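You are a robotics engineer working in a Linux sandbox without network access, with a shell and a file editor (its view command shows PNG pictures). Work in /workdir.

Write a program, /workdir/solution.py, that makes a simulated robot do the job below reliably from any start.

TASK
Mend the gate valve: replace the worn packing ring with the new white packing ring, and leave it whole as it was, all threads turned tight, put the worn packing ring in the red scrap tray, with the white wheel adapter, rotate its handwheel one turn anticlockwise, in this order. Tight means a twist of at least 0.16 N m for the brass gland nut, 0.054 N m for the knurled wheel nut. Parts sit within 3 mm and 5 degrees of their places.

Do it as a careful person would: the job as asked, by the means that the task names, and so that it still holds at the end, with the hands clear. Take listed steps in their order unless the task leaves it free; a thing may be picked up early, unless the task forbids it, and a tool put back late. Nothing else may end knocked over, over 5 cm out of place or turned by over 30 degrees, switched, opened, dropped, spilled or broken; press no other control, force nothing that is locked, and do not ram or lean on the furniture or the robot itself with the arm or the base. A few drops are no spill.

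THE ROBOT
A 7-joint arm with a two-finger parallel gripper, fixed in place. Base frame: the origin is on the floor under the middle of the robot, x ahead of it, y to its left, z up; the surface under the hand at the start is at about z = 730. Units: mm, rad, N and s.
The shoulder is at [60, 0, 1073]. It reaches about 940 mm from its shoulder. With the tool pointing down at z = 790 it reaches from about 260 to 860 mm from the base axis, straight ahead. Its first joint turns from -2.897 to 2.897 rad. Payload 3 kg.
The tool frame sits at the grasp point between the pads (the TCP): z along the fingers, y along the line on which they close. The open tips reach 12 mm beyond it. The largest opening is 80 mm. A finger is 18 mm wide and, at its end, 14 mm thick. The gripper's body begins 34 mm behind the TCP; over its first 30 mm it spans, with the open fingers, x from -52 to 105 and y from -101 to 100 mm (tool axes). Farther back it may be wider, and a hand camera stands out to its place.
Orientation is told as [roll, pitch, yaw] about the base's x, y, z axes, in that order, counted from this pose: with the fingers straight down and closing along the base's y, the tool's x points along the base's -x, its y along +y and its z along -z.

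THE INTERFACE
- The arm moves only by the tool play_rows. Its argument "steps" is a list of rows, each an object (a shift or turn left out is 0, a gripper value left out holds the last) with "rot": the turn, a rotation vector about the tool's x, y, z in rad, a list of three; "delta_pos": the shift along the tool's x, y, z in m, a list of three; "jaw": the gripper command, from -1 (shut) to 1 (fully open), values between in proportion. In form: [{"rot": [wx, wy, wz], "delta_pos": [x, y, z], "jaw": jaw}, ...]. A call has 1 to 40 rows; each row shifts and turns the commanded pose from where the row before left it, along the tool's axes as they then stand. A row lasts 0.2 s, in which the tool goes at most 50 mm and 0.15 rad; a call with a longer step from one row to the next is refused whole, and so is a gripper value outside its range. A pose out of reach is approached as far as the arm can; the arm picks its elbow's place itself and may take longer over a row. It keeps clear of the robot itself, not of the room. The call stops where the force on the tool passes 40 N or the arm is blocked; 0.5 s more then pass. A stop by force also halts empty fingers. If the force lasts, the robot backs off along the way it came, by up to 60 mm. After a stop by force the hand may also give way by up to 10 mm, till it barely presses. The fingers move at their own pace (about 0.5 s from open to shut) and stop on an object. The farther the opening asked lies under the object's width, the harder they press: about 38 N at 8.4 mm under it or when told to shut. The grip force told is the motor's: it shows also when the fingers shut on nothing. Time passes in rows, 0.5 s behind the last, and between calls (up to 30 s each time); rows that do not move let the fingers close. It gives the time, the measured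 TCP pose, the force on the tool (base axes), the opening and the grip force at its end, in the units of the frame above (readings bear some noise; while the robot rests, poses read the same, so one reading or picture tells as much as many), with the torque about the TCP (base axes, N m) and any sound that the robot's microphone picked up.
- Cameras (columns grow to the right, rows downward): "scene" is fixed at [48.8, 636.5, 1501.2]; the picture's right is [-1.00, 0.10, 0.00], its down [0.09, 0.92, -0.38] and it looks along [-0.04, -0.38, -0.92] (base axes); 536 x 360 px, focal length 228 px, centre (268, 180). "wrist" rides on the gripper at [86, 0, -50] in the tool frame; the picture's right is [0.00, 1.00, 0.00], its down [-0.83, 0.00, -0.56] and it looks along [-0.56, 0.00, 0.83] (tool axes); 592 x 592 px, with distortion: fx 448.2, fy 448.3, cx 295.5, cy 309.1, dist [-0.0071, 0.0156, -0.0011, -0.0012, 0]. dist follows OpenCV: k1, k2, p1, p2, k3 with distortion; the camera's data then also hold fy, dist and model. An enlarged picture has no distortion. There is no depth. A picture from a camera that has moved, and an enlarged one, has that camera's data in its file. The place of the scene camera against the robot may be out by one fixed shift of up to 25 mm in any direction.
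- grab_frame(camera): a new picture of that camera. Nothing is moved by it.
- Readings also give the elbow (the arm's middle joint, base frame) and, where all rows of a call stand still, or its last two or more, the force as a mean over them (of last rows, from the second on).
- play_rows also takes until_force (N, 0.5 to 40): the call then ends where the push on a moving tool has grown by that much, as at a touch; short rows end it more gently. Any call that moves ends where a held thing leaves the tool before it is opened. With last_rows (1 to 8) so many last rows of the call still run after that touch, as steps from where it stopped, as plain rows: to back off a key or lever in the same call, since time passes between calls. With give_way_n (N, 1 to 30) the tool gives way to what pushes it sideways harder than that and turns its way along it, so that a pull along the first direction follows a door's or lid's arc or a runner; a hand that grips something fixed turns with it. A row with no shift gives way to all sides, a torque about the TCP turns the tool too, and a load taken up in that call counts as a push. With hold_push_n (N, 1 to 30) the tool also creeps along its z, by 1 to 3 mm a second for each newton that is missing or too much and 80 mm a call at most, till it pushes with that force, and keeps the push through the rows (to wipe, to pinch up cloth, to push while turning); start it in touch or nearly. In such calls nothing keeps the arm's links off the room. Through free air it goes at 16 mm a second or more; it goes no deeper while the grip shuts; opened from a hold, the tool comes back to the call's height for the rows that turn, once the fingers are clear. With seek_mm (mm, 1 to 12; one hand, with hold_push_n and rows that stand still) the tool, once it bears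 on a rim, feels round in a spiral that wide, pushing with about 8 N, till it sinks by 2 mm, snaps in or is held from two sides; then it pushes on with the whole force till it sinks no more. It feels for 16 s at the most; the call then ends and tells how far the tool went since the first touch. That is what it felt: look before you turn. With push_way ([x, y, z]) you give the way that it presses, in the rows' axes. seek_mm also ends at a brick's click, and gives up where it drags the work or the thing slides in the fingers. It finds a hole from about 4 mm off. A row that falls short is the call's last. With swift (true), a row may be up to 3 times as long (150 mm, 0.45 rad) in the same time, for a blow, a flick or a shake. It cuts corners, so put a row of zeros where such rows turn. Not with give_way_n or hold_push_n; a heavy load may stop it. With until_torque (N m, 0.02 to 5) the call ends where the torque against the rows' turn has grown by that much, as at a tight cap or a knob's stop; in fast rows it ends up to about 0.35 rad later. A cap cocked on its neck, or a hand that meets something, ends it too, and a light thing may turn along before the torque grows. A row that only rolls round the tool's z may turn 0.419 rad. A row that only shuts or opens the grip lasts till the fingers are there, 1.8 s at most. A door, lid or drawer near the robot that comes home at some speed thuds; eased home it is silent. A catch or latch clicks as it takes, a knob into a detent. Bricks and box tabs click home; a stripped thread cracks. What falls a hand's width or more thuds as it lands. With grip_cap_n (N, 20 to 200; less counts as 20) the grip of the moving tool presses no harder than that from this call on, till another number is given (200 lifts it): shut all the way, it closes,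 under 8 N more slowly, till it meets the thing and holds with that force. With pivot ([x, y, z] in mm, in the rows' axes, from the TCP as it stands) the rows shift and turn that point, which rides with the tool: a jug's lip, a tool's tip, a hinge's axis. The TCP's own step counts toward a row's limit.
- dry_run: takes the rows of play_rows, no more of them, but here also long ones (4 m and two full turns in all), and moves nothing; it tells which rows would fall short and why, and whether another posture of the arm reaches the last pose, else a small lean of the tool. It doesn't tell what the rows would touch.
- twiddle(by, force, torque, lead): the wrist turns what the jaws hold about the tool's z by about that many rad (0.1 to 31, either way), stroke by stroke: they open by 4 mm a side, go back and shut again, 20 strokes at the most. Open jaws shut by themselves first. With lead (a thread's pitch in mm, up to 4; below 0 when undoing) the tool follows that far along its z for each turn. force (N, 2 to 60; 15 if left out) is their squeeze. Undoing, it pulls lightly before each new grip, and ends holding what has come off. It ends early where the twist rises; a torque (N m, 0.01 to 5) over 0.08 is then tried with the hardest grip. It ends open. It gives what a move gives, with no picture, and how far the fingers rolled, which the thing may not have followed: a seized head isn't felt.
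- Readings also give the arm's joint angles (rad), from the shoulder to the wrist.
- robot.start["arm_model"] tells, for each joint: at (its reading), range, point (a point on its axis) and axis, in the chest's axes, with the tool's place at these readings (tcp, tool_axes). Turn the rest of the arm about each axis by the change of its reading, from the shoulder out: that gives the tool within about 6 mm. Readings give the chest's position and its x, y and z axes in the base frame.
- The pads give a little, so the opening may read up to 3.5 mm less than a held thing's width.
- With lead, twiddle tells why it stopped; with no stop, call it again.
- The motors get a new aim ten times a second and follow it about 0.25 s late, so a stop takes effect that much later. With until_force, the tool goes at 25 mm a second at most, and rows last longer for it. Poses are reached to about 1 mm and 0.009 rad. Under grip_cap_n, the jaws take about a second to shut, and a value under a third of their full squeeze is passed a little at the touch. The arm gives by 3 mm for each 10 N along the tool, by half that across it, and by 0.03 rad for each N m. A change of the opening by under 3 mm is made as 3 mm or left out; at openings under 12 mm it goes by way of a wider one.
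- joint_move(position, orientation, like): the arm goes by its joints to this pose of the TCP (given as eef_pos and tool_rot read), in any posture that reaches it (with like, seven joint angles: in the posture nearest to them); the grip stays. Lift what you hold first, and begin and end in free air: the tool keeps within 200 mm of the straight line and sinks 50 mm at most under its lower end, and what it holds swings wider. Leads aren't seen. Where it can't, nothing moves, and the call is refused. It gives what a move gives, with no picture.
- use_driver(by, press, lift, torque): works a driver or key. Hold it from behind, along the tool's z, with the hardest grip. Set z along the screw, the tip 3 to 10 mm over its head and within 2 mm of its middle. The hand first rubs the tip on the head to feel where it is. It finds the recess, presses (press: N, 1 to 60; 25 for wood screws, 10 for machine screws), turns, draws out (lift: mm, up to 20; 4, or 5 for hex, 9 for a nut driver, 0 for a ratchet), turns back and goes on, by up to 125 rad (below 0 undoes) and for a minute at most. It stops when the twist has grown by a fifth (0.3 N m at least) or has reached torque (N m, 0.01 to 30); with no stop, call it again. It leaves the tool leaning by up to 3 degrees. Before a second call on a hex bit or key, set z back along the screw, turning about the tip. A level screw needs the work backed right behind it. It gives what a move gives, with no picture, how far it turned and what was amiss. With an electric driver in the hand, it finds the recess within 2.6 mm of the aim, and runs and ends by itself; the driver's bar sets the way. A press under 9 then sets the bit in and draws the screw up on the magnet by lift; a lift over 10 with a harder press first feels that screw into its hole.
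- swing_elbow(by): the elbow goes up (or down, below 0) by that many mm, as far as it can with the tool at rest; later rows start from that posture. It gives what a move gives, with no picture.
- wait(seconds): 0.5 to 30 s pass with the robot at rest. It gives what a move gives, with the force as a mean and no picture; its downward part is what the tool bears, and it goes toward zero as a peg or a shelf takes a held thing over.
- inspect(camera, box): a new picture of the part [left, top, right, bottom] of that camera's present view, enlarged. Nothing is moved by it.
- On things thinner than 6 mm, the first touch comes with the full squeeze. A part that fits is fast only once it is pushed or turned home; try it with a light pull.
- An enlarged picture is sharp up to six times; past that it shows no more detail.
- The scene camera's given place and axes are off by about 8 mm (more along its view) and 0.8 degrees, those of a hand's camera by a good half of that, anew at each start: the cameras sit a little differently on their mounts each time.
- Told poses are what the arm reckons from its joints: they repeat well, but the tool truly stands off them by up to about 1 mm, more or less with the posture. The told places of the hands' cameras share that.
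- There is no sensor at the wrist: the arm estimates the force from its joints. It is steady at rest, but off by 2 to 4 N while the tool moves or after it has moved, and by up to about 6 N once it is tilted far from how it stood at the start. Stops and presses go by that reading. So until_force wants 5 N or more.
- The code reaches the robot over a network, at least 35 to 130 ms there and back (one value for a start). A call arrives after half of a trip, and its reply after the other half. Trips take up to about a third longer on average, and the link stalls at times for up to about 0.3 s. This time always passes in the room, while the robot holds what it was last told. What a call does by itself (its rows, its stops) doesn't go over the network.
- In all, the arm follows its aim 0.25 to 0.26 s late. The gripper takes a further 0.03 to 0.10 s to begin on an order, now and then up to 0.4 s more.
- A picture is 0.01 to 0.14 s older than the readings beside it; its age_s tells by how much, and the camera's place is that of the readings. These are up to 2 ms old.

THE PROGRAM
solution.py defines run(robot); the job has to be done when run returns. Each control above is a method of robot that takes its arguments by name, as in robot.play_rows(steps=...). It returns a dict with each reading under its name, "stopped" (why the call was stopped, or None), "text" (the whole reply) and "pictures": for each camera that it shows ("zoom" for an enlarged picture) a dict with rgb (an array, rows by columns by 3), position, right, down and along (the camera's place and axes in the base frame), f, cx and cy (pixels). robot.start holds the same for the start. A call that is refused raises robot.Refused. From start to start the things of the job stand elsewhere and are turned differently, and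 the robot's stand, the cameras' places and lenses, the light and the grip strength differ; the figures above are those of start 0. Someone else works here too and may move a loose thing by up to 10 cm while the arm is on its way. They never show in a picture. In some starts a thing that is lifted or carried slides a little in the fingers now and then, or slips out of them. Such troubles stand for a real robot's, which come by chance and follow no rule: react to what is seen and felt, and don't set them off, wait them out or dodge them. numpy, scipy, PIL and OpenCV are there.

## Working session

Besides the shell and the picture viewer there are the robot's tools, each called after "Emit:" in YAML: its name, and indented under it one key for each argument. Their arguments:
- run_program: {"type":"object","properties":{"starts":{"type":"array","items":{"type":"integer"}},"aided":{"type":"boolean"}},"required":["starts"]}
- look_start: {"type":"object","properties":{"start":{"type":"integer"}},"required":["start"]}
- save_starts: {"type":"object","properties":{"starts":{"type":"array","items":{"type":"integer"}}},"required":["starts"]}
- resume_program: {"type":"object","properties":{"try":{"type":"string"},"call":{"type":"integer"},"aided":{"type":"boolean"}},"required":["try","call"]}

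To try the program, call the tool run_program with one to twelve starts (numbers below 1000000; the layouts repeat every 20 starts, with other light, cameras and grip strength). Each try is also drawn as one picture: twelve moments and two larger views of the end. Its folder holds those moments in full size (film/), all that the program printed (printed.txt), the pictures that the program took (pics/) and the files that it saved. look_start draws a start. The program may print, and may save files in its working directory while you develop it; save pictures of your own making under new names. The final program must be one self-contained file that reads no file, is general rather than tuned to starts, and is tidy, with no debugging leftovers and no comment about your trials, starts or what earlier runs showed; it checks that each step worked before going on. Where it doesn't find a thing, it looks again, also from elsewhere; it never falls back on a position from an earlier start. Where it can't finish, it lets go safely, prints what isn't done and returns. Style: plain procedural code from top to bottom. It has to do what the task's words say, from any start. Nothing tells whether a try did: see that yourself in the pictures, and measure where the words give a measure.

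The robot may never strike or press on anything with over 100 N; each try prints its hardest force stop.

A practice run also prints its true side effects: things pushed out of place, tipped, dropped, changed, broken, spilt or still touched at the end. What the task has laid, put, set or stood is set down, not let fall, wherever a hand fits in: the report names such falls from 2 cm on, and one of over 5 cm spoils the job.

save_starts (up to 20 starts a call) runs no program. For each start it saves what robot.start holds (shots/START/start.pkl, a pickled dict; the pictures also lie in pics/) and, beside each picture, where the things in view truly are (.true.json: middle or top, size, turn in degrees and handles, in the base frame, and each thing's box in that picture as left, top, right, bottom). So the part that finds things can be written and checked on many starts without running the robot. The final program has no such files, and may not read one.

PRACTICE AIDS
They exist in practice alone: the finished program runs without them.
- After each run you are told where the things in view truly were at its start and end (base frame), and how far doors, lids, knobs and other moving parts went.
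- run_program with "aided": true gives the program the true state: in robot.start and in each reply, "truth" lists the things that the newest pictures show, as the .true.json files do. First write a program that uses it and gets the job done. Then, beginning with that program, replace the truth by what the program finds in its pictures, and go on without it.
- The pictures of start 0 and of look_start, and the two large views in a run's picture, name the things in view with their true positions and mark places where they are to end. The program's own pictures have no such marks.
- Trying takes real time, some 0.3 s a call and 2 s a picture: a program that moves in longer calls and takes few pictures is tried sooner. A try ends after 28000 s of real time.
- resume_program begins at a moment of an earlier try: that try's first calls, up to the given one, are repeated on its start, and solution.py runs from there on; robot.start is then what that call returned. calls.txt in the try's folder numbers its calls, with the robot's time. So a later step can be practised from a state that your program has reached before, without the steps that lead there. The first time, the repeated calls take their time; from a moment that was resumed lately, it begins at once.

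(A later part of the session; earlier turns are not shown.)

```bash
cd /workdir; cat src/30_arm.py src/40_look.py
```

```text
# ---------------------------------------------------------------- the arm

def hand(yaw, lean=0.0):
    """Tool axes with the fingers down; a lean raises the camera's side."""
    return Rotation.from_euler("yz", [lean, yaw]).as_matrix() @ FINGERS_DOWN


def bearing(job, at):
    return np.arctan2(at[1] - job.shoulder[1], at[0] - job.shoulder[0])


def wrist_turn(job, at, yaw):
    middle = np.mean(WRIST_RANGE)
    return wrap(yaw - bearing(job, at) - middle) + middle


def within_range(job, at, yaw):
    return WRIST_RANGE[0] < wrist_turn(job, at, yaw) < WRIST_RANGE[1]


def yaws_for(job, at, thing, best=0.0):
    """The yaws at which the hand can take a thing there, first those that turn the wrist nearest to best."""
    if thing.symmetry:
        yaws = heading(thing.axes) + np.arange(0, TAU - 0.1, min(thing.symmetry, TAU / 2))
    else:
        yaws = bearing(job, at) + np.arange(24) * TAU / 24
    yaws = [yaw for yaw in yaws if within_range(job, at, yaw)]
    return sorted(yaws, key=lambda yaw: abs(wrist_turn(job, at, yaw) - best))


def over(job, at, height):
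    return np.array([at[0], at[1], job.bench + height])


def within_reach(job, at):
    out = np.r_[at[:2] - job.shoulder[:2], 0]
    return at + out * (np.clip(np.linalg.norm(out), 330, 730) / np.linalg.norm(out) - 1)


def reaches(job, at, axes):
    out = (at - job.shoulder) @ axes
    return np.hypot(np.hypot(*out[:2]) - WRIST[0], out[2] - WRIST[1]) < ARM_LENGTH


def wrist_bends(job, at, axes):
    """Near the robot, the wrist cannot bend far enough to tilt the hand outwards."""
    return axes[:, 2] @ spin(bearing(job, at))[:, 0] < max(0.01, (apart(at, job.shoulder) - 330) / 400)


def stretch(job, at, axes):
    """The least outward tilt of the hand with which the arm reaches a pose."""
    for angle in np.arange(0, 0.61, 0.1):
        turn = Rotation.from_rotvec(-angle * spin(bearing(job, at))[:, 1]).as_matrix()
        if reaches(job, at, turn @ axes):
            break
    return turn


def note(job, reading, own_motion=False):
    job.reading = reading
    job.at = np.array(reading["eef_pos"], float)
    job.axes = Rotation.from_euler("xyz", reading["tool_rot"]).as_matrix() @ FINGERS_DOWN
    if own_motion or reading["stopped"]:
        job.aim, job.aim_axes = job.at, job.axes
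    return reading["stopped"]


def step_between(at, axes, to, to_axes):
    return {"delta_pos": ((to - at) @ axes / 1000).tolist(),
            "rot": Rotation.from_matrix(axes.T @ to_axes).as_rotvec().tolist()}


def follow(job, poses, **options):
    """Goes through the poses, one to a row. Returns why it stopped short, or None."""
    poses = [(job.aim, job.aim_axes), *poses]
    rows = [step_between(*a, *b) for a, b in zip(poses, poses[1:])]
    job.aim, job.aim_axes = poses[-1]
    for first in range(0, len(rows), 40):
        stop = note(job, job.robot.play_rows(steps=rows[first:first + 40], **options))
        if stop:
            break
    check_hold(job)
    return stop


def path_to(job, to, axes, pace):
    """A straight path, or an arc if it leads far round the robot; the wrist turns as its range allows."""
    at, start = job.aim, job.aim_axes
    round_by = bearing(job, to) - bearing(job, at)
    arc = round_by if abs(round_by) > 0.9 else 0.0
    first, last = at - job.shoulder, spin(-arc) @ (to - job.shoulder)
    length = np.linalg.norm(last - first) + abs(arc) * apart([at, to], job.shoulder).max()
    swing = wrap(heading(axes) - heading(start))
    if abs(swing) > 0.05:
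        joint = job.reading["joint angles"][6]
        now = wrap(heading(start) - bearing(job, at) + joint) - joint
        swing = wrist_turn(job, to, heading(axes)) - now + round_by
    rest = Rotation.from_matrix((spin(swing) @ start).T @ axes).as_rotvec()
    count = int(max(length / pace, (abs(swing) + np.linalg.norm(rest)) / 0.14)) + 1
    return [(job.shoulder + spin(k * arc) @ (first + k * (last - first)),
             spin(k * swing) @ start @ Rotation.from_rotvec(k * rest).as_matrix())
            for k in np.arange(1, count + 1) / count]


def go(job, to, axes=None, pace=40):
    """Moves through free air; pace is in mm for each row."""
    stop = follow(job, path_to(job, to, job.aim_axes if axes is None else axes, pace))
    if not stop and np.linalg.norm(job.at - to) > 6:
        note(job, job.robot.wait(seconds=1.0))
    if stop or np.linalg.norm(job.at - to) > 6:
        job.aim, job.aim_axes = job.at, job.axes
        raise Mishap(f"the arm fell short of its aim ({stop or 'out of reach'})")


def feel_down(job, z, pace, force=8):
    """Lowers the hand to a height; tells whether it touched something before."""
    to = np.r_[job.aim[:2], z]
    return z < job.aim[2] and bool(follow(job, path_to(job, to, job.aim_axes, pace), until_force=force))


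def swing(job, angle, climb=0.0, pace=0.12):
    """Turns the hand about the stem; pace is in rad for each row."""
    centre, at, axes = np.r_[job.valve[:2], 0], job.aim, job.aim_axes
    count = int(abs(angle) / pace) + 1
    stop = follow(job, [(centre + spin(k * angle) @ (at - centre) + k * climb * UP, spin(k * angle) @ axes)
                        for k in np.arange(1, count + 1) / count])
    if stop:
        raise Mishap(f"the arm was stopped: {stop}")


def travel_height(job):
    """The height over the bench at which the hand and its load pass over the valve."""
    hanging = job.held.height + job.held.hold - FINGER_TIP if job.held else 0
    return TRAVEL + max(0, hanging - 15) + 35 * job.adapter.mounted


def rise(job):
    """Goes straight up to the height for travel, gently at first."""
    top = job.bench + travel_height(job)
    for z, pace in ((min(top, job.aim[2] + 20), 6), (top, 25)):
        if job.aim[2] < z - 1:
            go(job, np.r_[job.aim[:2], z], pace=pace)


def gates(job, far):
    """The way of a load from the valve to a place: square to the pipe, then clear of the base plate."""
    along, across, _ = (far - job.valve) @ job.plate.axes
    side = np.copysign(GATE + job.held.radius, across)
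    way = [(0, side, 0)]
    if abs(across) < abs(side) and abs(along) > 100:
        way.append((np.clip(along, -230, 230), side, 0))
    return job.valve + np.array(way) @ job.plate.axes.T


def travel(job, to, axes):
    """Goes up, across and down, so as to pass over the valve."""
    if apart(job.aim, to) > 15:
        rise(job)
        if twisted(job):
            unwind(job)
        stops = [(to, axes)]
        if job.held and apart(job.aim, job.valve) < 40 < apart(to, job.valve):
            stops = [(gate, job.aim_axes) for gate in gates(job, to)] + stops
        elif job.held and apart(to, job.valve) < 40 < apart(job.aim, job.valve):
            stops = [(gate, axes) for gate in gates(job, job.aim)[::-1]] + stops
        for at, turned in stops:
            go(job, over(job, at, max(travel_height(job), to[2] - job.bench)), turned, pace=30 if job.held else 45)
    if np.linalg.norm(to - job.aim) > 0.01 or not np.allclose(axes, job.aim_axes):
        go(job, to, axes, pace=25)
    raise_elbow(job)


def hover(job, at, yaw, higher=0):
    at = over(job, at, travel_height(job) + higher)
    travel(job, at, stretch(job, at, hand(yaw)) @ hand(yaw))


def raise_elbow(job):
    """Long turns of the wrist make the elbow wander sideways; this brings it back."""
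    aside = (job.reading["elbow"] - job.shoulder) @ spin(bearing(job, job.at))[:, 1]
    if abs(aside) > 70 and job.at[2] > job.bench + STEM_TIP:
        note(job, job.robot.swing_elbow(by=300))
        check_hold(job)


def twisted(job):
    return abs(job.reading["joint angles"][2]) > 1.6


def unwind(job):
    """Brings the arm back into its usual posture, high up where its upper arm stands upright."""
    yaw = float(bearing(job, job.at))
    at = over(job, job.shoulder + 540 * spin(yaw)[:, 0], OVERVIEW + 40)
    for to, axes in ((np.r_[job.aim[:2], at[2]], job.aim_axes), (at, hand(yaw))):
        note(job, job.robot.swing_elbow(by=300))
        follow(job, path_to(job, to, axes, 25))
    reading = job.robot.joint_move(position=at.tolist(), orientation=[0, 0, yaw], like=[yaw, 0, 0, 2.1, 0, 1.1, 0])
    note(job, reading, own_motion=True)
    check_hold(job)


def settle(job):
    """Takes out what is left between the aim and the measured pose."""
    for _ in range(4):
        row = step_between(job.at, job.axes, job.aim, job.aim_axes)
        shift, turn = np.linalg.norm(row["delta_pos"]) * 1000, np.linalg.norm(row["rot"])
        if shift < 0.3 and turn < 0.008:
            return
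        if shift > 8 or turn > 0.08:
            job.aim, job.aim_axes = job.at, job.axes
            raise Mishap("the arm does not reach its aim")
        if turn < 0.008:
            del row["rot"]
        stop = note(job, job.robot.play_rows(steps=[row]))
        check_hold(job)
        if stop:
            raise Mishap(f"the arm was stopped: {stop}")


def work_jaws(job, jaw, **options):
    """A stop by force halts the fingers; they are then told again."""
    for _ in range(3):
        if not note(job, job.robot.play_rows(steps=[{"jaw": jaw}], **options)):
            return


def open_to(job, width):
    job.held = None
    if abs(job.reading["width"] - width) > 3:
        work_jaws(job, min(1.0, width / 40 - 1))


def grip(job, thing):
    work_jaws(job, -1.0, grip_cap_n=thing.squeeze)
    if not -thing.slack < job.reading["width"] - thing.width < 4.5:
        open_to(job, thing.width + 20)
        raise Mishap(f"the grip on the {thing.name} missed")
    job.held = thing
    remember_hold(job)


def remember_hold(job):
    job.hold = (job.held.at - job.at) @ job.axes, job.axes.T @ job.held.axes


def check_hold(job):
    """Keeps track of the held thing, and notices when it has left the fingers."""
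    thing = job.held
    if thing is None:
        return
    thing.at, thing.axes = job.at + job.axes @ job.hold[0], job.axes @ job.hold[1]
    if job.reading["stopped"]:
        note(job, job.robot.wait(seconds=0.8))
    if job.reading["width"] < thing.width - thing.slack - 1.5:
        job.held = None
        thing.at, thing.axes = over(job, thing.at, thing.height), spin(heading(thing.axes))
        thing.mounted = apart(thing.at, job.valve) < 10
        raise Mishap(f"the {thing.name} slipped out of the fingers")


# ---------------------------------------------------------------- looking

def picture_axes(picture):
    return Rotation.from_matrix(np.c_[picture["right"], picture["down"], picture["along"]]).as_matrix()


def camera(job, told_axes, picture):
    """The camera's pose, corrected for how it sits on its mount."""
    return dict(at=job.at + told_axes @ job.mount[:3], told_axes=told_axes,
                axes=told_axes @ Rotation.from_rotvec(job.mount[3:]).as_matrix(),
                f=picture["f"], centre=np.array([picture["cx"], picture["cy"]]), white=job.white)


def look(job, points=None):
    """A view from the wrist camera, enlarged round the points if there are any."""
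    if points is None:
        picture = job.robot.grab_frame(camera="wrist")["pictures"]["wrist"]
    else:
        pixels = project(camera(job, job.axes @ job.lens_axes, job.lens), points)
        frame = np.array(job.lens["rgb"].shape[1::-1])
        side = int(np.clip(np.ptp(pixels, axis=0).max(), frame.min() / 6, frame.min()))
        left, top = np.clip((pixels.min(0) + pixels.max(0) - side) / 2, 0, frame - side).astype(int).tolist()
        picture = job.robot.inspect(camera="wrist", box=[left, top, left + side, top + side])["pictures"]["zoom"]
    rgb = np.ascontiguousarray(picture["rgb"])
    if picture.get("dist") is not None:
        ideal = np.array([[picture["f"], 0, picture["cx"]], [0, picture["f"], picture["cy"]], [0, 0, 1]])
        real = ideal.copy()
        real[1, 1] = picture["fy"]
        maps = cv2.initUndistortRectifyMap(real, np.array(picture["dist"], float), None, ideal,
                                           rgb.shape[1::-1], cv2.CV_32FC1)
        rgb = cv2.remap(rgb, *maps, cv2.INTER_CUBIC, borderMode=cv2.BORDER_REPLICATE)
    return dict(camera(job, picture_axes(picture), picture), rgb=rgb, shown=np.ones(rgb.shape[:2], np.uint8))


def sight(job, thing, at, axes, shift, lean=0.0, turn=0.1):
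    """Looks for a thing near a pose; if it is there, notes its pose and returns the view."""
    side, up = thing.radius + shift[0] + 1, shift[2] + 1
    view = look(job, at + box((-side, -side, -thing.height - up), (side, side, up)))
    if thing.mounted and at[2] < job.bench + STEM_TIP:
        girth = circle(2.4 if thing is job.wheel else 4.2, 0, 24)[:, :3]
        hide(view, np.vstack([at + girth, over(job, at, STEM_TIP) + 0.7 * girth]))
    span = [*shift, lean, lean, turn if thing.symmetry else 0]
    found, turned, thing.score = match(view, thing.outline, at, span, axes, thing.grain)
    if thing.score < SURE:
        return None
    if thing.name == job.wheel.name:
        twins = turned @ spin(np.array([[0], [TAU / 6], [-TAU / 6]]))
        field = edge_field(view, max(0.9, 0.6 * thing.grain * view["f"] / np.linalg.norm(found - view["at"])))
        scores = agreement(view, field, thing.outline, np.tile(found, (3, 1)), twins)
        turned, thing.score = twins[scores.argmax()], scores.max()
    thing.at, thing.axes = found, turned
    return view


def sight_on_bench(job, thing, at, axes, shift, turn=0.1):
    view = sight(job, thing, at, axes, shift, turn=turn)
    share = 0.05 if thing.radius > 20 else 0.02
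    if view and abs(thing.at[2] - job.bench - thing.height) < share * np.linalg.norm(thing.at - view["at"]):
        thing.at = on_plane(view, project(view, thing.at), job.bench + thing.height)
    return view


def sight_on_stem(job, thing):
    """Tells whether a part is on the stem, in its place or higher, and notes its pose."""
    seat = over(job, job.valve, thing.seat)
    spare = (STEM_TIP + thing.height - thing.seat) / 2
    for turn in (0.0, 1.2, -1.2):
        hover(job, job.valve, bearing(job, job.valve) + turn)
        axes, doubt = spin(heading(thing.axes)), 0.55 * thing.symmetry
        view = (sight(job, thing, seat + UP * thing.rest / 2, axes, (1.5, 1.5, 3 + thing.rest / 2), turn=doubt)
                or sight(job, thing, seat + UP * spare, axes, (2.5, 2.5, spare), 0.25, doubt))
        if view:
            ray = thing.at - view["at"]
            thing.at = view["at"] + ray * ((seat - view["at"])[:2] @ ray[:2]) / (ray[:2] @ ray[:2])
            return True
    return False


def sight_in_hand(job):
    """Tells whether the held thing is seen, and notes how it sits in the fingers."""
    thing = job.held
    view = (sight(job, thing, thing.at, thing.axes, (3, 3, 5), 0.12, 0.06)
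            or sight(job, thing, thing.at, thing.axes, (8, 8, 8), 0.6, 0.3))
    remember_hold(job)
    return view is not None


def loose_things(job):
    things = (job.nut, job.wheel, job.gland, job.collar, job.worn, job.new, job.adapter, job.tray)
    return [t for t in things if t.at is not None and not t.mounted and t is not job.held]


def overlook(job, points=None):
< truncated lines 355-358 >
...e, 15)) @ job.axes.T)
    return view


def could_lie(job, thing):
    """Whether the thing as seen is clear of the pipe and of unknown things, and not sunk into the plate."""
    along, across, _ = abs((thing.at - job.valve) @ job.plate.axes)
    if apart(job.clutter, thing.at).min(initial=np.inf) < 10:
        return False
    return along > 205 or across > 45 or across > 18 and thing.at[2] - thing.height > job.bench + 5


def pick_out(job, thing, view, centre, reach, colour):
    """Finds a thing in a wide view and confirms it in an enlarged one."""
    others = [t for t in loose_things(job) if t.name not in (thing.name, job.tray.name)]
    others.append(SimpleNamespace(at=job.valve, radius=20))
    last = thing.at
    for at, axes in proposals(view, thing, centre, reach, colour, others):
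        if sight_on_bench(job, thing, at, axes, (14, 14, 12), turn=0.6 if thing.down else 0.25):
            alone = all(apart(thing.at, other.at) > other.radius for other in others)
            if alone and could_lie(job, thing) and thing.score > SURE + 0.06 * (not thing.down):
                return True
    thing.at = last
    return False


def how_it_lies(job, thing, seen):
    """Of a thing and its fallen forms, the one that best fits a close view of where one of them was seen."""
    forms = (thing, *thing.fallen)
    floor, axes = seen.at - UP * seen.height, seen.axes
    pose = best_grip(job, seen, [over(job, floor, TRAVEL)], job.bench, job.strangers, (0,))
    if pose.room < 0:
        return None
    hover(job, floor, heading(pose.axes))
    for form in forms:
        turn = 0.3 if form.symmetry == seen.symmetry < TAU else form.symmetry / 2
        sight_on_bench(job, form, floor + UP * form.height, axes, (6, 6, 5), turn)
    best = max(forms, key=lambda form: form.score)
    return best if best.score > SURE + 0.1 and could_lie(job, best) else None


def spot(job, thing):
    """Looks for a thing round its last known place, then over the whole bench; returns it as it lies."""
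    last = thing.at
    open_to(job, 80)
    places = [job.valve + job.plate.axes @ [along, across, 0]
              for along, across in product(range(-400, 401, 200), (-90, 120))]
    places.sort(key=lambda place: apart(place, last))
    for centre, turn in [(last, 0.0), (last, 1.5), *product(places, [0.0]), *product(places, [1.5])]:
        yaw = bearing(job, centre) + turn
        station = within_reach(job, over(job, centre - 45 * spin(yaw)[:, 0], OVERVIEW - 15))
        reach = 105 + thing.radius
        travel(job, station, hand(yaw))
        view = overlook(job, over(job, centre, thing.height) + box((-reach, -reach, 0), (reach, reach, 0)))
        for pipe in fixtures(job)[1:3]:
            hide(view, np.vstack([pipe, pipe - UP * 32]))
        for form in (thing, *thing.fallen):
            travel(job, station, hand(yaw))
            if pick_out(job, form, view, over(job, centre, form.height + 6), reach + 30, form.colour):
                found = how_it_lies(job, thing, form) if thing.fallen else thing
                if found:
                    thing.at, thing.mounted = found.at, False
                    return found
    thing.at = last
    raise Mishap(f"the {thing.name} is nowhere to be seen")


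# ---------------------------------------------------------------- getting to know the place

def find_valve(job):
    """Sweeps the bench for the red handwheel with its nut on top."""
    start = bearing(job, job.at)
    for radius, swing in product((400, 560), (0, 0.55, -0.55, 1.1, -1.1, 1.65, -1.65)):
        yaw = np.clip(start + swing, -1.9, 1.9)
        travel(job, over(job, job.shoulder + radius * spin(yaw)[:, 0], OVERVIEW + 20), hand(yaw))
        view = look(job)
        centre = over(job, job.at + 80 * spin(yaw)[:, 0], job.crown.seat)
        for at, axes in proposals(view, job.crown, centre, 220, "red", []):
            if sight(job, job.crown, at, axes, (18, 18, 16), turn=0.3):
                job.valve = job.crown.at
                travel(job, over(job, job.valve, 240), hand(bearing(job, job.valve)))
                if sight(job, job.nut, over(job, job.valve, job.nut.seat), np.eye(3), (14, 14, 10)):
                    return
    raise Mishap("the valve is nowhere to be seen")


def solve_mount(job, sightings, told_mount):
    """Fits the camera's mount and the place of the nut to all sightings of the nut."""
    def errors(x):
        rows = []
        for at, told_axes, seen in sightings:
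            axes = told_axes @ Rotation.from_rotvec(x[3:6] / 100).as_matrix()
            q = (x[6:9] - at - told_axes @ x[:3]) @ axes
            rows.append([*(q[:2] * seen[2] / q[2] - seen[:2]), 0.2 * (q[2] - seen[2] * (1 + x[9] / 100))])
        return np.array(rows)

    def with_priors(x):
        return np.r_[errors(x).ravel(), (x[:3] - told_mount[:3]) / 35, x[3:6] / 8,
                     (x[8] - BENCH - job.nut.seat) / 6, x[9] / 3]

    guess = np.r_[job.mount[:3], job.mount[3:] * 100, job.nut.at, 0]
    x = least_squares(with_priors, guess, loss="soft_l1", f_scale=0.3).x
    job.mount, job.nut.at = np.r_[x[:3], x[3:6] / 100], x[6:9]
    return np.median(np.linalg.norm(errors(x), axis=1))


def calibrate(job):
    """Views the wheel nut from all sides: that gives the stem's axis and the camera's mount."""
    sightings, told_mount, error = [], job.mount.copy(), np.inf
    stations = [(0, 100, 0, 0), (1.5, 30, 0, 0), (3.0, 100, 35, 0), (3.0, 28, 0, 0), (1.5, 60, -30, 0),
                (0, 50, 0, 0.35), (0, 45, 25, -0.3), (-1.5, 28, 0, 0), (-1.5, 120, -40, 0), (0, 28, 0, 0)]
    for turn, height, aside, lean in stations:
        yaw = bearing(job, job.nut.at) + turn
        go(job, job.nut.at + spin(yaw) @ [0, aside, height], hand(yaw, lean))
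        guess, doubt = job.nut.at, 14 if len(sightings) < 3 else 5
        view = sight(job, job.nut, guess, np.eye(3), (doubt, doubt, 0.7 * doubt))
        if view:
            sightings.append((job.at, view["told_axes"], (job.nut.at - view["at"]) @ view["axes"]))
            error = solve_mount(job, sightings, told_mount)
    if len(sightings) < 7 or error > 0.45:
        job.mount = told_mount
        raise Mishap("the views of the valve do not agree")
    job.valve, job.bench = job.nut.at, job.nut.at[2] - job.nut.seat
    for part in (job.nut, job.wheel, job.gland, job.collar, job.worn):
        part.at, part.mounted = over(job, job.valve, part.seat), True


def find_plate(job):
    """The base plate gives the run of the pipe and the camera's idea of white."""
    plate = job.plate
    travel(job, over(job, job.valve, OVERVIEW), hand(bearing(job, job.valve)))
    view = look(job)
    plate.at = over(job, job.valve, plate.height)
    across = spin(bearing(job, job.valve) - TAU / 4)
    _, plate.axes, score = match(view, plate.outline, plate.at, [0, 0, 0, 0, 0, TAU / 4], across, plate.grain)
    if score < 0.3:
        raise Mishap("the base plate is not seen")
    patches = plate.at + np.array(list(product(range(-150, 151, 6), (-36, -30, 30, 36), [0]))) @ plate.axes.T
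    patches = patches[sample(view, view["rgb"].max(2), patches) > 0]
    job.white = np.array([np.median(sample(view, tint, patches)) for tint in np.moveaxis(tints(view), 2, 0)])


def survey(job):
    """Finds the loose things and maps the bare bench and what else stands on it."""
    open_to(job, 80)
    wanted = [(job.adapter, "pale", 60), (job.tray, "red", 26), (job.new, "blue", 22)]
    wanted = [entry for entry in wanted if not entry[0].mounted]
    stations = [(0, -70, 0), (260, -70, 0), (-260, -70, 0), (480, -40, 0), (-450, -40, 0),
                (150, 120, 3.0), (-150, 120, 3.0), (0, 60, 1.5), (0, 60, -1.5)]
    views = []
    for along, across, turn in stations:
        if len(views) >= 3 and not wanted:
            break
        at = within_reach(job, over(job, job.valve + job.plate.axes @ [along, across, 0], OVERVIEW))
        yaw = bearing(job, at) + turn if turn else heading(job.plate.axes) + TAU / 4
        travel(job, at, hand(yaw))
        view = overlook(job)
        views.append(view)
        middle = at + 100 * spin(yaw)[:, 0]
        wanted = [(thing, colour, top) for thing, colour, top in wanted
                  if not pick_out(job, thing, view, over(job, middle, top), 240, colour)]
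    for thing, _, _ in wanted:
        if thing.at is None:
            raise Mishap(f"the {thing.name} is nowhere to be seen")
    map_bench(job, views)


def map_bench(job, views):
    """Marks how far each place is from anything but wood, and lists the unknown obstacles."""
    cells = lattice(over(job, job.valve, 0), 640, 5)
    wood, other = np.zeros((2, len(cells)), bool)
    for view in views:
        for points in [*(bulk(job, thing, 10) for thing in loose_things(job)), *fixtures(job, 10)]:
            hide(view, np.vstack([points, points * [1, 1, 0] + UP * job.bench]))
        bare = coloured(view, "wood")
        wood |= sample(view, view["shown"] & bare, cells) > 0
        other |= sample(view, view["shown"] & ~bare, cells) > 0
    side = round(len(cells) ** 0.5)
    wood = cv2.medianBlur(wood.reshape(side, side).astype(np.uint8), 3)
    other = cv2.morphologyEx(other.reshape(side, side) & (1 - wood), cv2.MORPH_OPEN, np.ones((3, 3)))
    rim = cells[(other > cv2.erode(other, np.ones((3, 3)))).ravel()]
    towards = rim[:, None] + np.linspace(0, 1, 60)[:, None] * (job.shoulder - rim[:, None])
    column, row = np.moveaxis(np.clip(np.round((towards - cells[0])[..., :2] / 5), 0, side - 1).astype(int), 2, 0)
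    on_bench = wood[row, column].sum(1) > 3
    job.clutter, job.strangers = cells[other.ravel() > 0], rim[on_bench] + UP * 300
    job.cells, job.elbow_room = cells, 5 * cv2.distanceTransform(wood, cv2.DIST_L2, 5).ravel()


# ---------------------------------------------------------------- room for the hand

def bulk(job, thing, margin=0.0):
    """Points round the top of a loose thing."""
    if thing is job.tray:
        edge = polygon(rectangle(110 + 2 * margin, 90 + 2 * margin), 0, 12)
    elif thing is job.new and thing.at[2] > job.bench + 15:
        edge = circle(thing.radius + 4 * margin, 0, 24)
    else:
        edge = circle(thing.radius + margin, 0, 24)
    return thing.at + edge[:, :3] @ spin(heading(thing.axes)).T


def fixtures(job, margin=0.0):
    """Points round the tops of the base plate, the pipe and the valve."""
    edges = [polygon(rectangle(410 + 2 * margin, 90 + 2 * margin), 12, 40),
             polygon(rectangle(410 + 2 * margin, 32 + 2 * margin), 54, 40),
             polygon(rectangle(80 + 2 * margin, 44 + 2 * margin), 82, 8),
             circle(30 + margin, 146, 24)]
    return [over(job, job.valve, 0) + edge[:, :3] @ job.plate.axes.T for edge in edges]


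def obstacles(job, but):
    return np.vstack([job.strangers, *fixtures(job),
                      *(bulk(job, thing) for thing in loose_things(job) if thing.name != but.name)])


def clearance(points, at, axes, opening):
    """The least gap between the hand and the columns under the points; a gap below the hand counts threefold."""
    tip, root = opening / 2 + 15, opening / 2 + 19
    members = [((-9, -tip, -8), (9, tip, FINGER_TIP)), ((-11, -root, PALM), (11, root, -8)),
               ((-52, -101, -64), (40, 101, PALM)), ((40, -28, -64), (106, 28, PALM)),
               ((-60, -60, -230), (60, 60, -64))]
    points = points[apart(points, at) < 150 + 130 * np.hypot(*axes[2, :2])] - at
    gap = 100
    for low, high in members:
        heights = box(low, high) @ axes[2]
        levels = np.c_[np.full((5, 2), np.inf), np.linspace(heights.min(), heights.max(), 5)]
        local = np.minimum(points, levels[:, None]) @ axes
        outside = np.maximum(low - local, local - high)
        gaps = np.linalg.norm(np.maximum(outside, 0) * [1, 1, 3], axis=2) + np.minimum(outside.max(2), 0)
        gap = gaps.min(initial=gap)
    return gap


def best_grip(job, thing, places, floor, points, leans):
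    """The place, axes and opening of the hand that leave it room, with the first of the leans if they can."""
    options = []
    for place, lean, spare in product(places, leans, (20, 10)):
        for yaw in yaws_for(job, place, thing):
            axes = stretch(job, place, hand(yaw, lean)) @ hand(yaw, lean)
            tips = box((-9, 0, FINGER_TIP), (9, 0, FINGER_TIP)) @ axes[2]
            at = np.r_[place[:2], max(place[2], floor + 1.3 - tips.min())] - 5 * bool(thing.tip) * spin(yaw)[:, 0]
            room = clearance(points, at, axes, thing.width + spare) if wrist_bends(job, at, axes) else -100
            off = np.arcsin(axes[2, 0]) - leans[0]
            awkward = 150 * abs(axes[2, 1]) + 40 * abs(off) + 260 * max(0, -off - 0.01) + (20 - spare)
            awkward += 200 * sum(abs(wrap(yaw - other)) < 0.3 for other in thing.shunned)
            awkward += 100 * (thing.symmetry == TAU and abs(wrap(yaw - heading(thing.axes))) > 1)
            merit = min(room, 18) - 100 * np.clip(3 - room, 0, 6) - 1000 * (room < -7) - awkward
            options.append(SimpleNamespace(at=at, axes=axes, opening=thing.width + spare, room=room, merit=merit))
    return max(options, key=lambda option: round(option.merit, 1))


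def bench_grip(job, thing):
    shifts = (0, 10, -10, 20, -20) if thing is job.adapter else (0,)
    places = [thing.at + thing.axes @ [shift, 0, thing.hold] for shift in shifts]
    return best_grip(job, thing, places, thing.at[2] - thing.height, obstacles(job, thing), thing.leans)


def parking_place(job, thing, lean):
    """A near patch of bare bench with a free way to it and room for the hand, and a yaw for the hand."""
    points = obstacles(job, thing)
    radius = apart(job.cells, job.shoulder)
    good = (job.elbow_room > thing.radius + 32) & (radius > 360) & (radius < 720)
    places = job.cells[good][::3]
    across = job.plate.axes[:, 1]
    gate = job.valve + np.outer(np.copysign(GATE + thing.radius, (places - job.valve) @ across), across)
    cost = apart(places, gate)
    ways = gate + np.linspace(0, 1, 30)[:, None, None] * (places - gate)
    for other in loose_things(job):
        cost += 150 * (apart(ways, other.at).min(0) < other.radius + thing.radius + 5)
        cost[apart(places, other.at) < other.radius + thing.radius + 48] = np.inf
    if thing.down:
        tall = points[points[:, 2] > job.bench + 35]
        cost += 5 * np.maximum(0, 135 - apart(places[:, None], tall).min(1))
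        cost += 5 * np.maximum(0, 480 - apart(places, job.shoulder))
    places = places[np.argsort(cost)[:np.isfinite(cost).sum()]]
    for room, turns in ((25, (0, 0.5, -0.5)), (15, (0, 0.4, -0.4, 0.8, -0.8, 1.3, -1.3, 2.0, 2.8))):
        for place, turn in product(places[:1500], turns):
            axes = hand(bearing(job, place) + turn, lean)
            at = place + UP * (thing.height + thing.hold)
            if reaches(job, at, axes) and clearance(points, at, axes, thing.width + 20) > room:
                return place, heading(axes)
    raise Mishap(f"there is no room to set the {thing.name} down")
```

```bash
cd /workdir; sed -n 1,330p src/50_job.py
```

```text
# ---------------------------------------------------------------- handling

def close_in(job, to, thing):
    """Lowers the open hand over a thing to the place for gripping it."""
    settle(job)
    if feel_down(job, to[2], pace=4):
        if job.at[2] > to[2] + 2:
            raise Mishap(f"the hand met something on its way to the {thing.name}")
        go(job, job.at + UP * 2.0)
    settle(job)


def fetch(job, thing):
    """Picks a thing up from the bench, looking again just before the grip."""
    for _ in range(4):
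        pose = bench_grip(job, thing)
        offset, turn = (pose.at - thing.at) @ thing.axes, thing.axes.T @ pose.axes
        hover(job, pose.at, heading(pose.axes))
        open_to(job, pose.opening)
        if sight_on_bench(job, thing, thing.at, thing.axes, (8, 8, 4), turn=0.3):
            if pose.room < -7:
                raise Mishap(f"there is no room for the hand at the {thing.name}")
            first = thing.at
            at = first + thing.axes @ offset
            travel(job, over(job, at, max(first[2] - job.bench + 22, 42)), thing.axes @ turn)
            if sight_on_bench(job, thing, first, thing.axes, (3, 3, 3)):
                at += (thing.at - first) * [0.5, 0.5, 1]
                go(job, np.r_[at[:2], job.aim[2]], thing.axes @ turn)
                thing.shunned += (heading(pose.axes),)
                close_in(job, at, thing)
                grip(job, thing)
                thing.shunned = ()
                thing.home = thing.home or (over(job, thing.at, 0), heading(thing.axes))
                return rise(job)
        if thing.down:
            break
        search(job, thing)
    raise Mishap(f"the {thing.name} does not stay where it is seen")


def present(job, top, yaw):
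    """Holds the thing upright with the middle of its top at a place; tells whether it is seen to be so."""
    thing = job.held
    for looked in range(4):
        if looked and not sight_in_hand(job):
            break
        axes = thing.axes if tilt(thing.axes) > 0.035 else spin(heading(thing.axes))
        if looked and thing not in (job.wheel, job.adapter):
            yaw = heading(thing.axes)
        elif looked:
            yaw += TAU / 6 * round(wrap(heading(thing.axes) - yaw) / (TAU / 6))
        turn = spin(yaw) @ axes.T
        turn = stretch(job, top + turn @ (job.at - thing.at), turn @ job.aim_axes) @ turn
        to = top + turn @ (job.at - thing.at)
        small = np.linalg.norm(to - job.at) < 1.5 and Rotation.from_matrix(turn).magnitude() < 0.04
        travel(job, to, turn @ job.aim_axes)
        settle(job)
        if looked and small:
            return True
    return False


def set_down(job, place, yaw, opening):
    """Stands the held thing on the surface at place, by touch, and lets go."""
    thing = job.held
    present(job, place + UP * (thing.height + 32), yaw)
    standing = job.aim[2] - 32
    if feel_down(job, standing + 6 + thing.radius * tilt(thing.axes), pace=5):
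        raise Mishap(f"the hand met something while setting the {thing.name} down")
    feel_down(job, standing - 2.5, pace=0.7, force=6)
    open_to(job, opening)
    thing.at, thing.axes = np.r_[thing.at[:2], place[2] + thing.height], spin(heading(thing.axes))
    thing.mounted = False
    rise(job)


def find_room(job, lean):
    """Takes the held thing to a patch of bench that is seen to be bare, with room for a hand at this lean."""
    thing = job.held
    for _ in range(TRIES):
        place, yaw = parking_place(job, thing, lean)
        travel(job, over(job, place, TRAVEL + 40), hand(yaw, max(0, np.arcsin(job.aim_axes[2, 0]))))
        view = look(job)
        rim = bulk(job, thing, 4)
        hide(view, np.vstack([rim, rim - UP * thing.height]))
        patch = job.cells[apart(job.cells, place) < thing.radius + 26]
        taken = patch[sample(view, view["shown"] & ~coloured(view, "wood"), patch) > 0]
        if len(taken) < 3:
            return place
        job.elbow_room[apart(job.cells, taken.mean(0)) < 70] = 0
    raise Mishap(f"there is no room to set the {thing.name} down")


def park(job):
    thing = job.held
    place = find_room(job, np.arcsin(job.aim_axes[:, 0] @ thing.axes[:, 2]))
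    set_down(job, place, heading(thing.axes), thing.width + 16)


def tip_over(job, form):
    """Takes a fallen part with the hand leaning one way, and sets it down with the hand leaning the other way."""
    fetch(job, form)
    place = find_room(job, form.tip)
    yaw = heading(job.aim_axes)
    go(job, job.aim, hand(yaw, form.tip))
    go(job, over(job, place, 60), pace=25)
    feel_down(job, job.bench + 15 + 67 * max(0, form.tip - 0.9), pace=2, force=6)
    open_to(job, form.width + 16)
    rise(job)
    go(job, job.aim, hand(yaw))


def search(job, thing):
    """Finds a thing that is not where it was thought to be, and stands it up if it has fallen over."""
    for _ in range(TRIES):
        form = spot(job, thing)
        if form is thing:
            return
        if bench_grip(job, form).room < 5:
            form = as_lump(form)
        try:
            tip_over(job, form)
        finally:
            thing.at = form.at
    raise Mishap(f"the {thing.name} does not stand up")


def reach_for(job, part, wrist=0.0):
    """Puts the open fingers round a part on the stem."""
    lean = part.lean if part.at[2] < job.bench + part.seat + 4 else 0.0
    hold = 8.3 if lean else part.hold
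    at = np.r_[job.valve[:2], part.at[2] + hold]
    yaw = yaws_for(job, at, part, wrist)[0]
    open_to(job, part.width + 20)
    travel(job, over(job, at, max(STEM_TIP + 25, at[2] - job.bench + 15)), hand(yaw, lean))
    go(job, at + UP * 15, pace=10)
    close_in(job, at, part)


def unscrew(job, nut):
    """Undoes a nut by half turns till it follows a light pull, and keeps hold of it."""
    reach_for(job, nut, wrist=-0.8)
    for _ in range(10):
        grip(job, nut)
        swing(job, np.pi, climb=nut.lead / 2, pace=0.35)
        level = job.at[2]
        go(job, job.aim + UP * 3.5)
        if job.at[2] > level + 2.2:
            return
        go(job, job.aim - UP * 3.5)
        open_to(job, nut.width + 13)
        swing(job, -np.pi, pace=0.4)
        settle(job)
    raise Mishap(f"the {nut.name} has not come off its thread")


def lift_off(job, part):
    """Takes a part that has been sighted on the stem."""
    if part.lead:
        unscrew(job, part)
    else:
        reach_for(job, part)
        grip(job, part)
    free = STEM_TIP + 6 + part.height + job.at[2] - part.at[2]
    go(job, over(job, job.aim, max(free, job.aim[2] - job.bench + 20)), pace=4)
    part.mounted = False
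    sight_in_hand(job)


def pick_up(job, thing):
    """Takes a thing from the stem or from the bench, wherever it is."""
    if thing.mounted and sight_on_stem(job, thing):
        return lift_off(job, thing)
    if thing.mounted:
        search(job, thing)
    fetch(job, thing)


def press(job, force, **options):
    """Pushes along the fingers with a steady force and eases off again; returns what is heard."""
    note(job, job.robot.play_rows(steps=[{}] * 8, hold_push_n=force, **options), own_motion=True)
    heard = job.reading.get("heard") or ""
    check_hold(job)
    if "passed its limit" not in (job.reading["stopped"] or ""):
        job.aim = job.at + job.axes[:, 2] * GIVE * force
        follow(job, [(job.at, job.aim_axes)])
    return heard


def thread_on(job, yaw):
    """Lowers the held part along the stem as far as it is to go, feeling for the way where it catches."""
    part = job.held
    clear = max(STEM_TIP, job.nut.seat * job.nut.mounted) + 4 + part.height
    for _ in range(3):
        if not present(job, over(job, job.valve, clear), yaw):
            raise Mishap(f"the {part.name} is not seen to sit still in the fingers")
        above = job.aim[2]
        goal = max(above - clear + part.seat + part.rest, job.bench + STEM_TIP + PALM + 3.5)
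        if not feel_down(job, goal + 4, pace=2):
            feel_down(job, goal - 1.5 * (part.rest > 0), pace=0.8, force=7)
        for _ in range(3):
            if job.at[2] > goal + 3:
                press(job, 7, seek_mm=2.5)
        if job.at[2] < goal + 3:
            if part is not job.wheel or any("snap" in press(job, force) for force in (25, 30)):
                return
        go(job, np.r_[job.aim[:2], above], pace=4)
    raise Mishap(f"the {part.name} does not go onto the stem")


def tighten(job, part):
    for _ in range(4):
        reach_for(job, part)
        reading = job.robot.twiddle(by=21.0, force=part.pinch, lead=part.lead, torque=part.torque)
        stop = note(job, reading, own_motion=True) or ""
        open_to(job, part.width + 20)
        rise(job)
        if not sight_on_stem(job, part):
            raise Mishap(f"the {part.name} is no longer seen on the stem")
        if "torque asked for" in stop:
            return
    raise Mishap(f"the {part.name} does not get tight")


def height_error(job, part):
    return part.at[2] - job.bench - part.seat


# ---------------------------------------------------------------- the steps of the job

def get_bearings(job):
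    open_to(job, 80)
    find_valve(job)
    calibrate(job)
    if not sight_on_stem(job, job.crown):
        raise Mishap("the handwheel is not seen")
    job.shut = heading(job.crown.axes)
    find_plate(job)
    survey(job)


def take_off(job, part):
    if not (part.mounted and sight_on_stem(job, part)):
        return search(job, part)
    seen = heading(part.axes)
    lift_off(job, part)
    if part is job.wheel:
        job.square = seen + TAU / 6 * round(wrap(heading(part.axes) - seen) / (TAU / 6))
    park(job)


def put_on(job, part):
    if not (part.mounted and sight_on_stem(job, part)) or height_error(job, part) > part.rest + 1.5:
        pick_up(job, part)
        yaw = bearing(job, job.valve) - heading(job.aim_axes) + heading(part.axes)
        if part is job.wheel:
            fits = within_range(job, job.valve, job.square - heading(part.axes) + heading(job.aim_axes))
            yaw = job.square if fits else job.square + np.pi
        thread_on(job, yaw)
        open_to(job, part.width + 16)
        part.mounted = True
        rise(job)
        if not sight_on_stem(job, part) or height_error(job, part) > part.rest + 1.5:
            raise Mishap(f"the {part.name} does not sit in its place")
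    if part.lead:
        tighten(job, part)
        if height_error(job, part) > 1.2:
            lift_off(job, part)
            raise Mishap(f"the {part.name} jammed before it was home")


def sight_tray(job):
    tray = job.tray
    hover(job, within_reach(job, tray.at), bearing(job, tray.at), higher=60)
    return sight_on_bench(job, tray, tray.at, tray.axes, (12, 12, 4), turn=0.2)


def scrap(job, ring):
    tray = job.tray
    if not sight_tray(job):
        search(job, tray)
    fetch(job, ring)
    if not sight_tray(job):
        raise Mishap("the scrap tray is no longer where it was")
    floor = over(job, tray.at, 4)
    places = [floor + tray.axes @ [x, y, ring.height + ring.hold] for x, y in product((0, 18, -18), (0, 12, -12))]
    pose = best_grip(job, ring, places, floor[2], obstacles(job, tray), leans=(0,))
    yaw = heading(pose.axes) - heading(job.aim_axes) + heading(ring.axes)
    set_down(job, np.r_[pose.at[:2], floor[2]], yaw, ring.width + 10)
    if not (sight(job, ring, ring.at, ring.axes, (8, 8, 3)) and sight_tray(job)
            and (abs((ring.at - tray.at) @ tray.axes)[:2] < (46, 36)).all()):
        raise Mishap("the worn packing ring is not seen in the scrap tray")


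def stroke(job, angle):
    """Drives the handwheel round with the seated adapter, and keeps count of its turn."""
    before = heading(job.axes)
    try:
        swing(job, angle)
    finally:
        went = wrap(heading(job.axes) - before - angle / 2) + angle / 2
        job.turned += went


def take_again(job, angle):
    """Lets go of the seated adapter and takes it again with the hand turned by angle."""
    adapter, z = job.held, job.aim[2]
    open_to(job, adapter.width + 20)
    adapter.mounted = True
    rise(job)
    swing(job, angle)
    close_in(job, np.r_[job.aim[:2], z], adapter)
    grip(job, adapter)
    adapter.mounted = False


def turn_missing(job):
    """What is left of the one turn, going by the count and by how the wheel's lobes are seen to stand."""
    if not sight_on_stem(job, job.crown):
        raise Mishap("the handwheel is not seen")
    job.turned += wrap(heading(job.crown.axes) - job.shut - job.turned, TAU / 6)
    return TAU - job.turned


def put_back(job, thing):
    place, yaw = thing.home
    if not within_range(job, place, yaw - heading(thing.axes) + heading(job.aim_axes)):
        yaw += thing.symmetry
    set_down(job, place, yaw, thing.width + 20)
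```

```bash
cd /workdir; sed -n 331,800p src/50_job.py; cat src/90_dev.py; cat tmp/ed.py tmp/lg.sh
```

```text
    if not sight_on_bench(job, thing, thing.at, thing.axes, (8, 8, 4), turn=0.3):
        raise Mishap(f"the {thing.name} is not seen where it was put")


def turn_wheel(job, adapter):
    if adapter.home and (adapter.mounted or apart(adapter.at, adapter.home[0]) > 15):
        pick_up(job, adapter)
        put_back(job, adapter)
    missing = turn_missing(job)
    if abs(missing) < TURN_TOLERANCE:
        return
    way = np.sign(missing)
    pick_up(job, adapter)
    yaw = bearing(job, job.valve) + np.mean(WRIST_RANGE) - way * 1.6 - heading(job.aim_axes) + heading(adapter.axes)
    thread_on(job, yaw + wrap(heading(job.crown.axes) - yaw, TAU / 6))
    swing(job, way * PLAY)
    while abs(TAU - job.turned) > 2:
        stroke(job, way * min(abs(TAU - job.turned), np.pi))
        take_again(job, -way * np.pi)
    stroke(job, TAU - job.turned)
    swing(job, -way * PLAY)
    go(job, job.aim + UP * 32, pace=4)
    put_back(job, adapter)
    if abs(turn_missing(job)) > TURN_TOLERANCE:
        raise Mishap("the handwheel has not gone round by just one turn")


def recover(job):
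    """Brings the hand up, empty; what it held is set down, at the last wherever it is."""
    for attempt in range(4):
        try:
            if job.held and attempt == 3:
                feel_down(job, job.bench, pace=4, force=6)
            if job.held is None or attempt == 3:
                open_to(job, min(80, job.reading["width"] + 12))
            if attempt == 2:
                unwind(job)
            rise(job)
            if job.held is job.adapter and attempt == 0:
                put_back(job, job.adapter)
            elif job.held:
                park(job)
            return
        except (Mishap, job.robot.Refused) as mishap:
            print(f"While recovering: {mishap}.")


def begin(robot):
    job = SimpleNamespace(robot=robot, held=None, valve=None, bench=BENCH, white=np.array([0.07, 0.08]),
                          turned=0.0, clutter=np.empty((0, 3)), **describe_things())
    note(job, robot.start, own_motion=True)
    job.shoulder = np.add(robot.start["chest position"], robot.start["arm_model"]["point"][0])
    job.lens = robot.start["pictures"]["wrist"]
    told_axes = picture_axes(job.lens)
    job.lens_axes = job.axes.T @ told_axes
    job.mount = np.r_[(job.lens["position"] - job.at) @ told_axes, 0, 0, 0]
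    return job


def plan(job):
    steps = [("find the valve and the things", get_bearings)]
    steps += [(f"take the {part.name} off", take_off, part)
              for part in (job.nut, job.wheel, job.gland, job.collar, job.worn)]
    steps += [(f"put the {part.name} on", put_on, part)
              for part in (job.new, job.collar, job.gland, job.wheel, job.nut)]
    steps += [("put the worn packing ring in the scrap tray", scrap, job.worn),
              ("turn the handwheel", turn_wheel, job.adapter)]
    return steps


def carry_out(job, name, step, *things):
    for _ in range(TRIES):
        try:
            step(job, *things)
            return True
        except (Mishap, job.robot.Refused) as mishap:
            print(f"Trouble with '{name}': {mishap}.")
            recover(job)
    return False


def run(robot):
    job = begin(robot)
    steps = plan(job)
    while steps and carry_out(job, *steps[0]):
        steps.pop(0)
    if steps:
        print("Not done: " + "; ".join(step[0] for step in steps) + ".")
    else:
        print("The job is done.")


# ================================================================ development wrapper
import pickle as _pk, time as _tm, traceback as _tb, base64 as _b64, zlib as _zl
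np.set_printoptions(precision=2, suppress=True, linewidth=200)
_TR = []; _KEY = dict(nut='knurled', wheel='handwheel', crown='handwheel', gland='gland nut', collar='gland ring', worn='worn', new='white packing', adapter='adapter', tray='tray')
_T = {}; _L = []; _M = []; _C = [0]
def _log(*a):
    _L.append(f"[{_C[0]}] " + " ".join(str(x) for x in a))
class _Proxy:
    def __init__(s, r): s.r = r; s.Refused = r.Refused; s.start = r.start
    def __getattr__(s, n):
        f = getattr(s.r, n)
        def call(**k):
            _C[0] += 1; t = _tm.time(); r = f(**k); _T[n] = _T.get(n, 0) + _tm.time() - t
            if n in ('inspect', 'grab_frame'): _TR[:] = r.get('truth') or []
            if n in ('play_rows', 'twiddle', 'wait', 'swing_elbow', 'joint_move') and (r.get('stopped') or r.get('heard') or n in ('twiddle', 'swing_elbow', 'joint_move') or 'grip_cap_n' in k or 'hold_push_n' in k):
                _log('   ', n, {a: b for a, b in k.items() if a != 'steps'}, 't', r['time'], r['eef_pos'], r['tool_rot'], 'F', r['contact_force'], 'Tz', r['ft_torque'][2], 'w', r['width'], r.get('heard') or '', r.get('fingers rolled') or '', r.get('strokes') or '', np.round(r['joint angles'], 1) if n != 'play_rows' else '', 'stop:', (r['stopped'] or '')[:(60 if 'changed by' in (r['stopped'] or '') else 250)])
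            return r
        return call
_match, _look, _run, _carry = match, look, run, carry_out
_names = {}
def look(job, points=None):
    v = _look(job, points); v['call'] = _C[0]; v['tcp'] = job.at.copy(); v['truth'] = list(_TR); v['held'] = job.held.name if job.held else None
    return v
def match(view, outline, origin, span, axes=np.eye(3), grain=0.13):
    t = _tm.time(); r = _match(view, outline, origin, span, axes, grain); n = _names.get(id(outline), '?')
    e = np.degrees(Rotation.from_matrix(r[1]).as_euler('xyz'))
    _log('match', n, 'HELD' if view.get('held') else '', 'score %.2f' % r[2], r[0], 'd', r[0] - origin, 'rpy', e.round(1), 'span', np.array(span)[[0, 2, 3]], '%.1fs' % (_tm.time() - t), *[('TRUE', x['centre'][:2], x.get('foot_top_z'), x.get('yaw'), x.get('tilt')) for x in _TR if _KEY.get(n.split('/')[0], '?') in x['name'] and 'centre' in x], *[('STEM', x['now']) for x in _TR if 'now' in x and n in ('wheel', 'crown')])
    _M.append((n, {k: v for k, v in view.items() if k not in ('rgb', 'shown')}, np.array(origin), np.array(span), axes, r))
    return r
def _wrap(name):
    f = globals()[name]
    def g(job, *a, **k):
        _log(name, *[getattr(x, 'name', x if isinstance(x, (float, int, np.ndarray)) and np.size(x) < 4 else '') for x in a])
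        r = f(job, *a, **k)
        if name == 'solve_mount': _L.pop(); _log('mount', job.mount[:3], job.mount[3:] * 100, job.nut.at, 'err %.2f' % r)
        if name == 'how_it_lies': _log('LIES', r and _names.get(id(r.outline)))
        if name == 'turn_missing': _log('missing deg', np.degrees(r))
        if name == 'map_bench': _pk.dump((job.cells, job.elbow_room, job.strangers, obstacles(job, job.plate)), open('map.pkl', 'wb'))
        return r
    globals()[name] = g
for _n in ('fetch', 'park', 'search', 'thread_on', 'tighten', 'lift_off', 'set_down', 'solve_mount', 'map_bench', 'recover', 'survey', 'unscrew', 'stroke', 'put_back', 'turn_missing', 'tip_over', 'how_it_lies', 'unwind'):
    _wrap(_n)
_bg = best_grip
def best_grip(job, thing, places, floor, points, leans):
    t = _tm.time(); r = _bg(job, thing, places, floor, points, leans)
    _log('grip', r.at, 'wrist %.2f lean %.2f roll %.2f open %.0f room %.1f' % (wrist_turn(job, r.at, heading(r.axes)), np.arcsin(r.axes[2, 0]), r.axes[2, 1], r.opening, r.room))
    return r
_pp = parking_place
def parking_place(job, thing, lean):
    t = _tm.time(); r = _pp(job, thing, lean)
    _log('place', r[0], ((r[0] - job.valve) @ job.plate.axes)[:2], 'r %.0f wrist %.2f lean %.2f %.1fs' % (apart(r[0], job.shoulder), wrist_turn(job, *r), lean, _tm.time() - t))
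    return r
_rc = recover
def recover(job):
    _log('joints', np.round(job.reading['joint angles'], 2), job.at, job.reading['tool_rot'], job.reading['text'][-200:].replace('\n', ' ') if 'short' in job.reading['text'] else ''); _rc(job)
def print(*a):
    import builtins; _log('PRINT', *a); builtins.print(*a)
def carry_out(job, name, step, *things):
    _log('STEP', name, 't', job.reading['time'], np.round(job.reading['joint angles'], 1))
    state = {k: v for k, v in vars(job).items() if k not in ('robot', 'reading')}
    state['lens'] = dict(job.lens, rgb=np.zeros_like(job.lens['rgb']))
    open('state_%02d.z' % _C[1], 'wb').write(_zl.compress(_pk.dumps((_C[0], _C[1], state)))); _C[1] += 1
    if _STOP is not None and _C[1] > _STOP: raise SystemError('dev stop')
    return _carry(job, name, step, *things)
def run(robot):
    _L.clear(); _M.clear(); _C[:] = [0, 0]; robot = _Proxy(robot); t = _tm.time()
    try:
        if _STATE:
            _C[0], _C[1], state = _pk.loads(_zl.decompress(_b64.b64decode(_STATE)))
            fresh = describe_things()
            for k, v in fresh.items():
                vars(state[k]).update({a: b for a, b in vars(v).items() if a not in ('at', 'axes', 'mounted', 'home') or a not in vars(state[k])})
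            job = SimpleNamespace(robot=robot, **state); job.reading = dict(robot.start); _C[0] += 1
            aim = job.aim, job.aim_axes; note(job, robot.r.wait(seconds=0.5)); job.aim, job.aim_axes = aim
        else:
            job = begin(robot)
        for k, v in vars(job).items():
            if isinstance(v, SimpleNamespace):
                v.outline = v.outline.copy(); _names[id(v.outline)] = k
                for i, f in enumerate(v.fallen): _names[id(f.outline)] = k + '/' + ('lean' if f.leans[0] == 0 else 'side' if f.symmetry >= np.pi else 'down')
        if _EXTRA: return globals()[_EXTRA](job)
        steps = plan(job)[_C[1]:]
        while steps and carry_out(job, *steps[0]): steps.pop(0)
        print('DONE' if not steps else 'NOT DONE ' + steps[0][0], 'sim', job.reading['time'], 'calls', _C[0], 'real %.0f' % (_tm.time() - t))
    except SystemError: pass
    except Exception: print(_tb.format_exc()[-900:])
    finally:
        _log({k: round(v) for k, v in _T.items()}); open('log.txt', 'w').write('\n'.join(_L) + '\n'); _pk.dump(_M, open('matches.pkl', 'wb'))
def sub(f,a,b,n=1):
    s=open(f).read(); assert s.count(a)>=1,(f,a); assert n==0 or s.count(a)==n,(f,a,s.count(a)); open(f,'w').write(s.replace(a,b))
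def rep(f,start,end,new):
    s=open(f).read(); i=s.index(start); j=s.index(end,i+1) if end else len(s); open(f,'w').write(s[:i]+new+s[j:])
H,V,A,K,J,D=['/workdir/src/'+n for n in('10_head.py','20_vision.py','30_arm.py','40_look.py','50_job.py','90_dev.py')]
#!/bin/bash
# usage: lg.sh rundir from-pattern [to-pattern]
sed -n "/$2/,${3:+/}${3:-\$}${3:+/}p" /workdir/runs/$1*/log.txt | grep "^\[" | grep -v "^\[[0-9]*\] \(park\|set_down\|lift_off\|turn_missing\)" | sed "s/rpy/r/; s/play_rows//; s/stopped in row/row/; s/the force on the tool changed by as much.*/F/; s/or is held from two.*//; s/span \[[^]]*\] [0-9.]*s//; s/('STEM', 0.0)//g; s/('STEM', -0.0)//g; s/  */ /g; s/'//g" | cut -c1-${W:-260}
```

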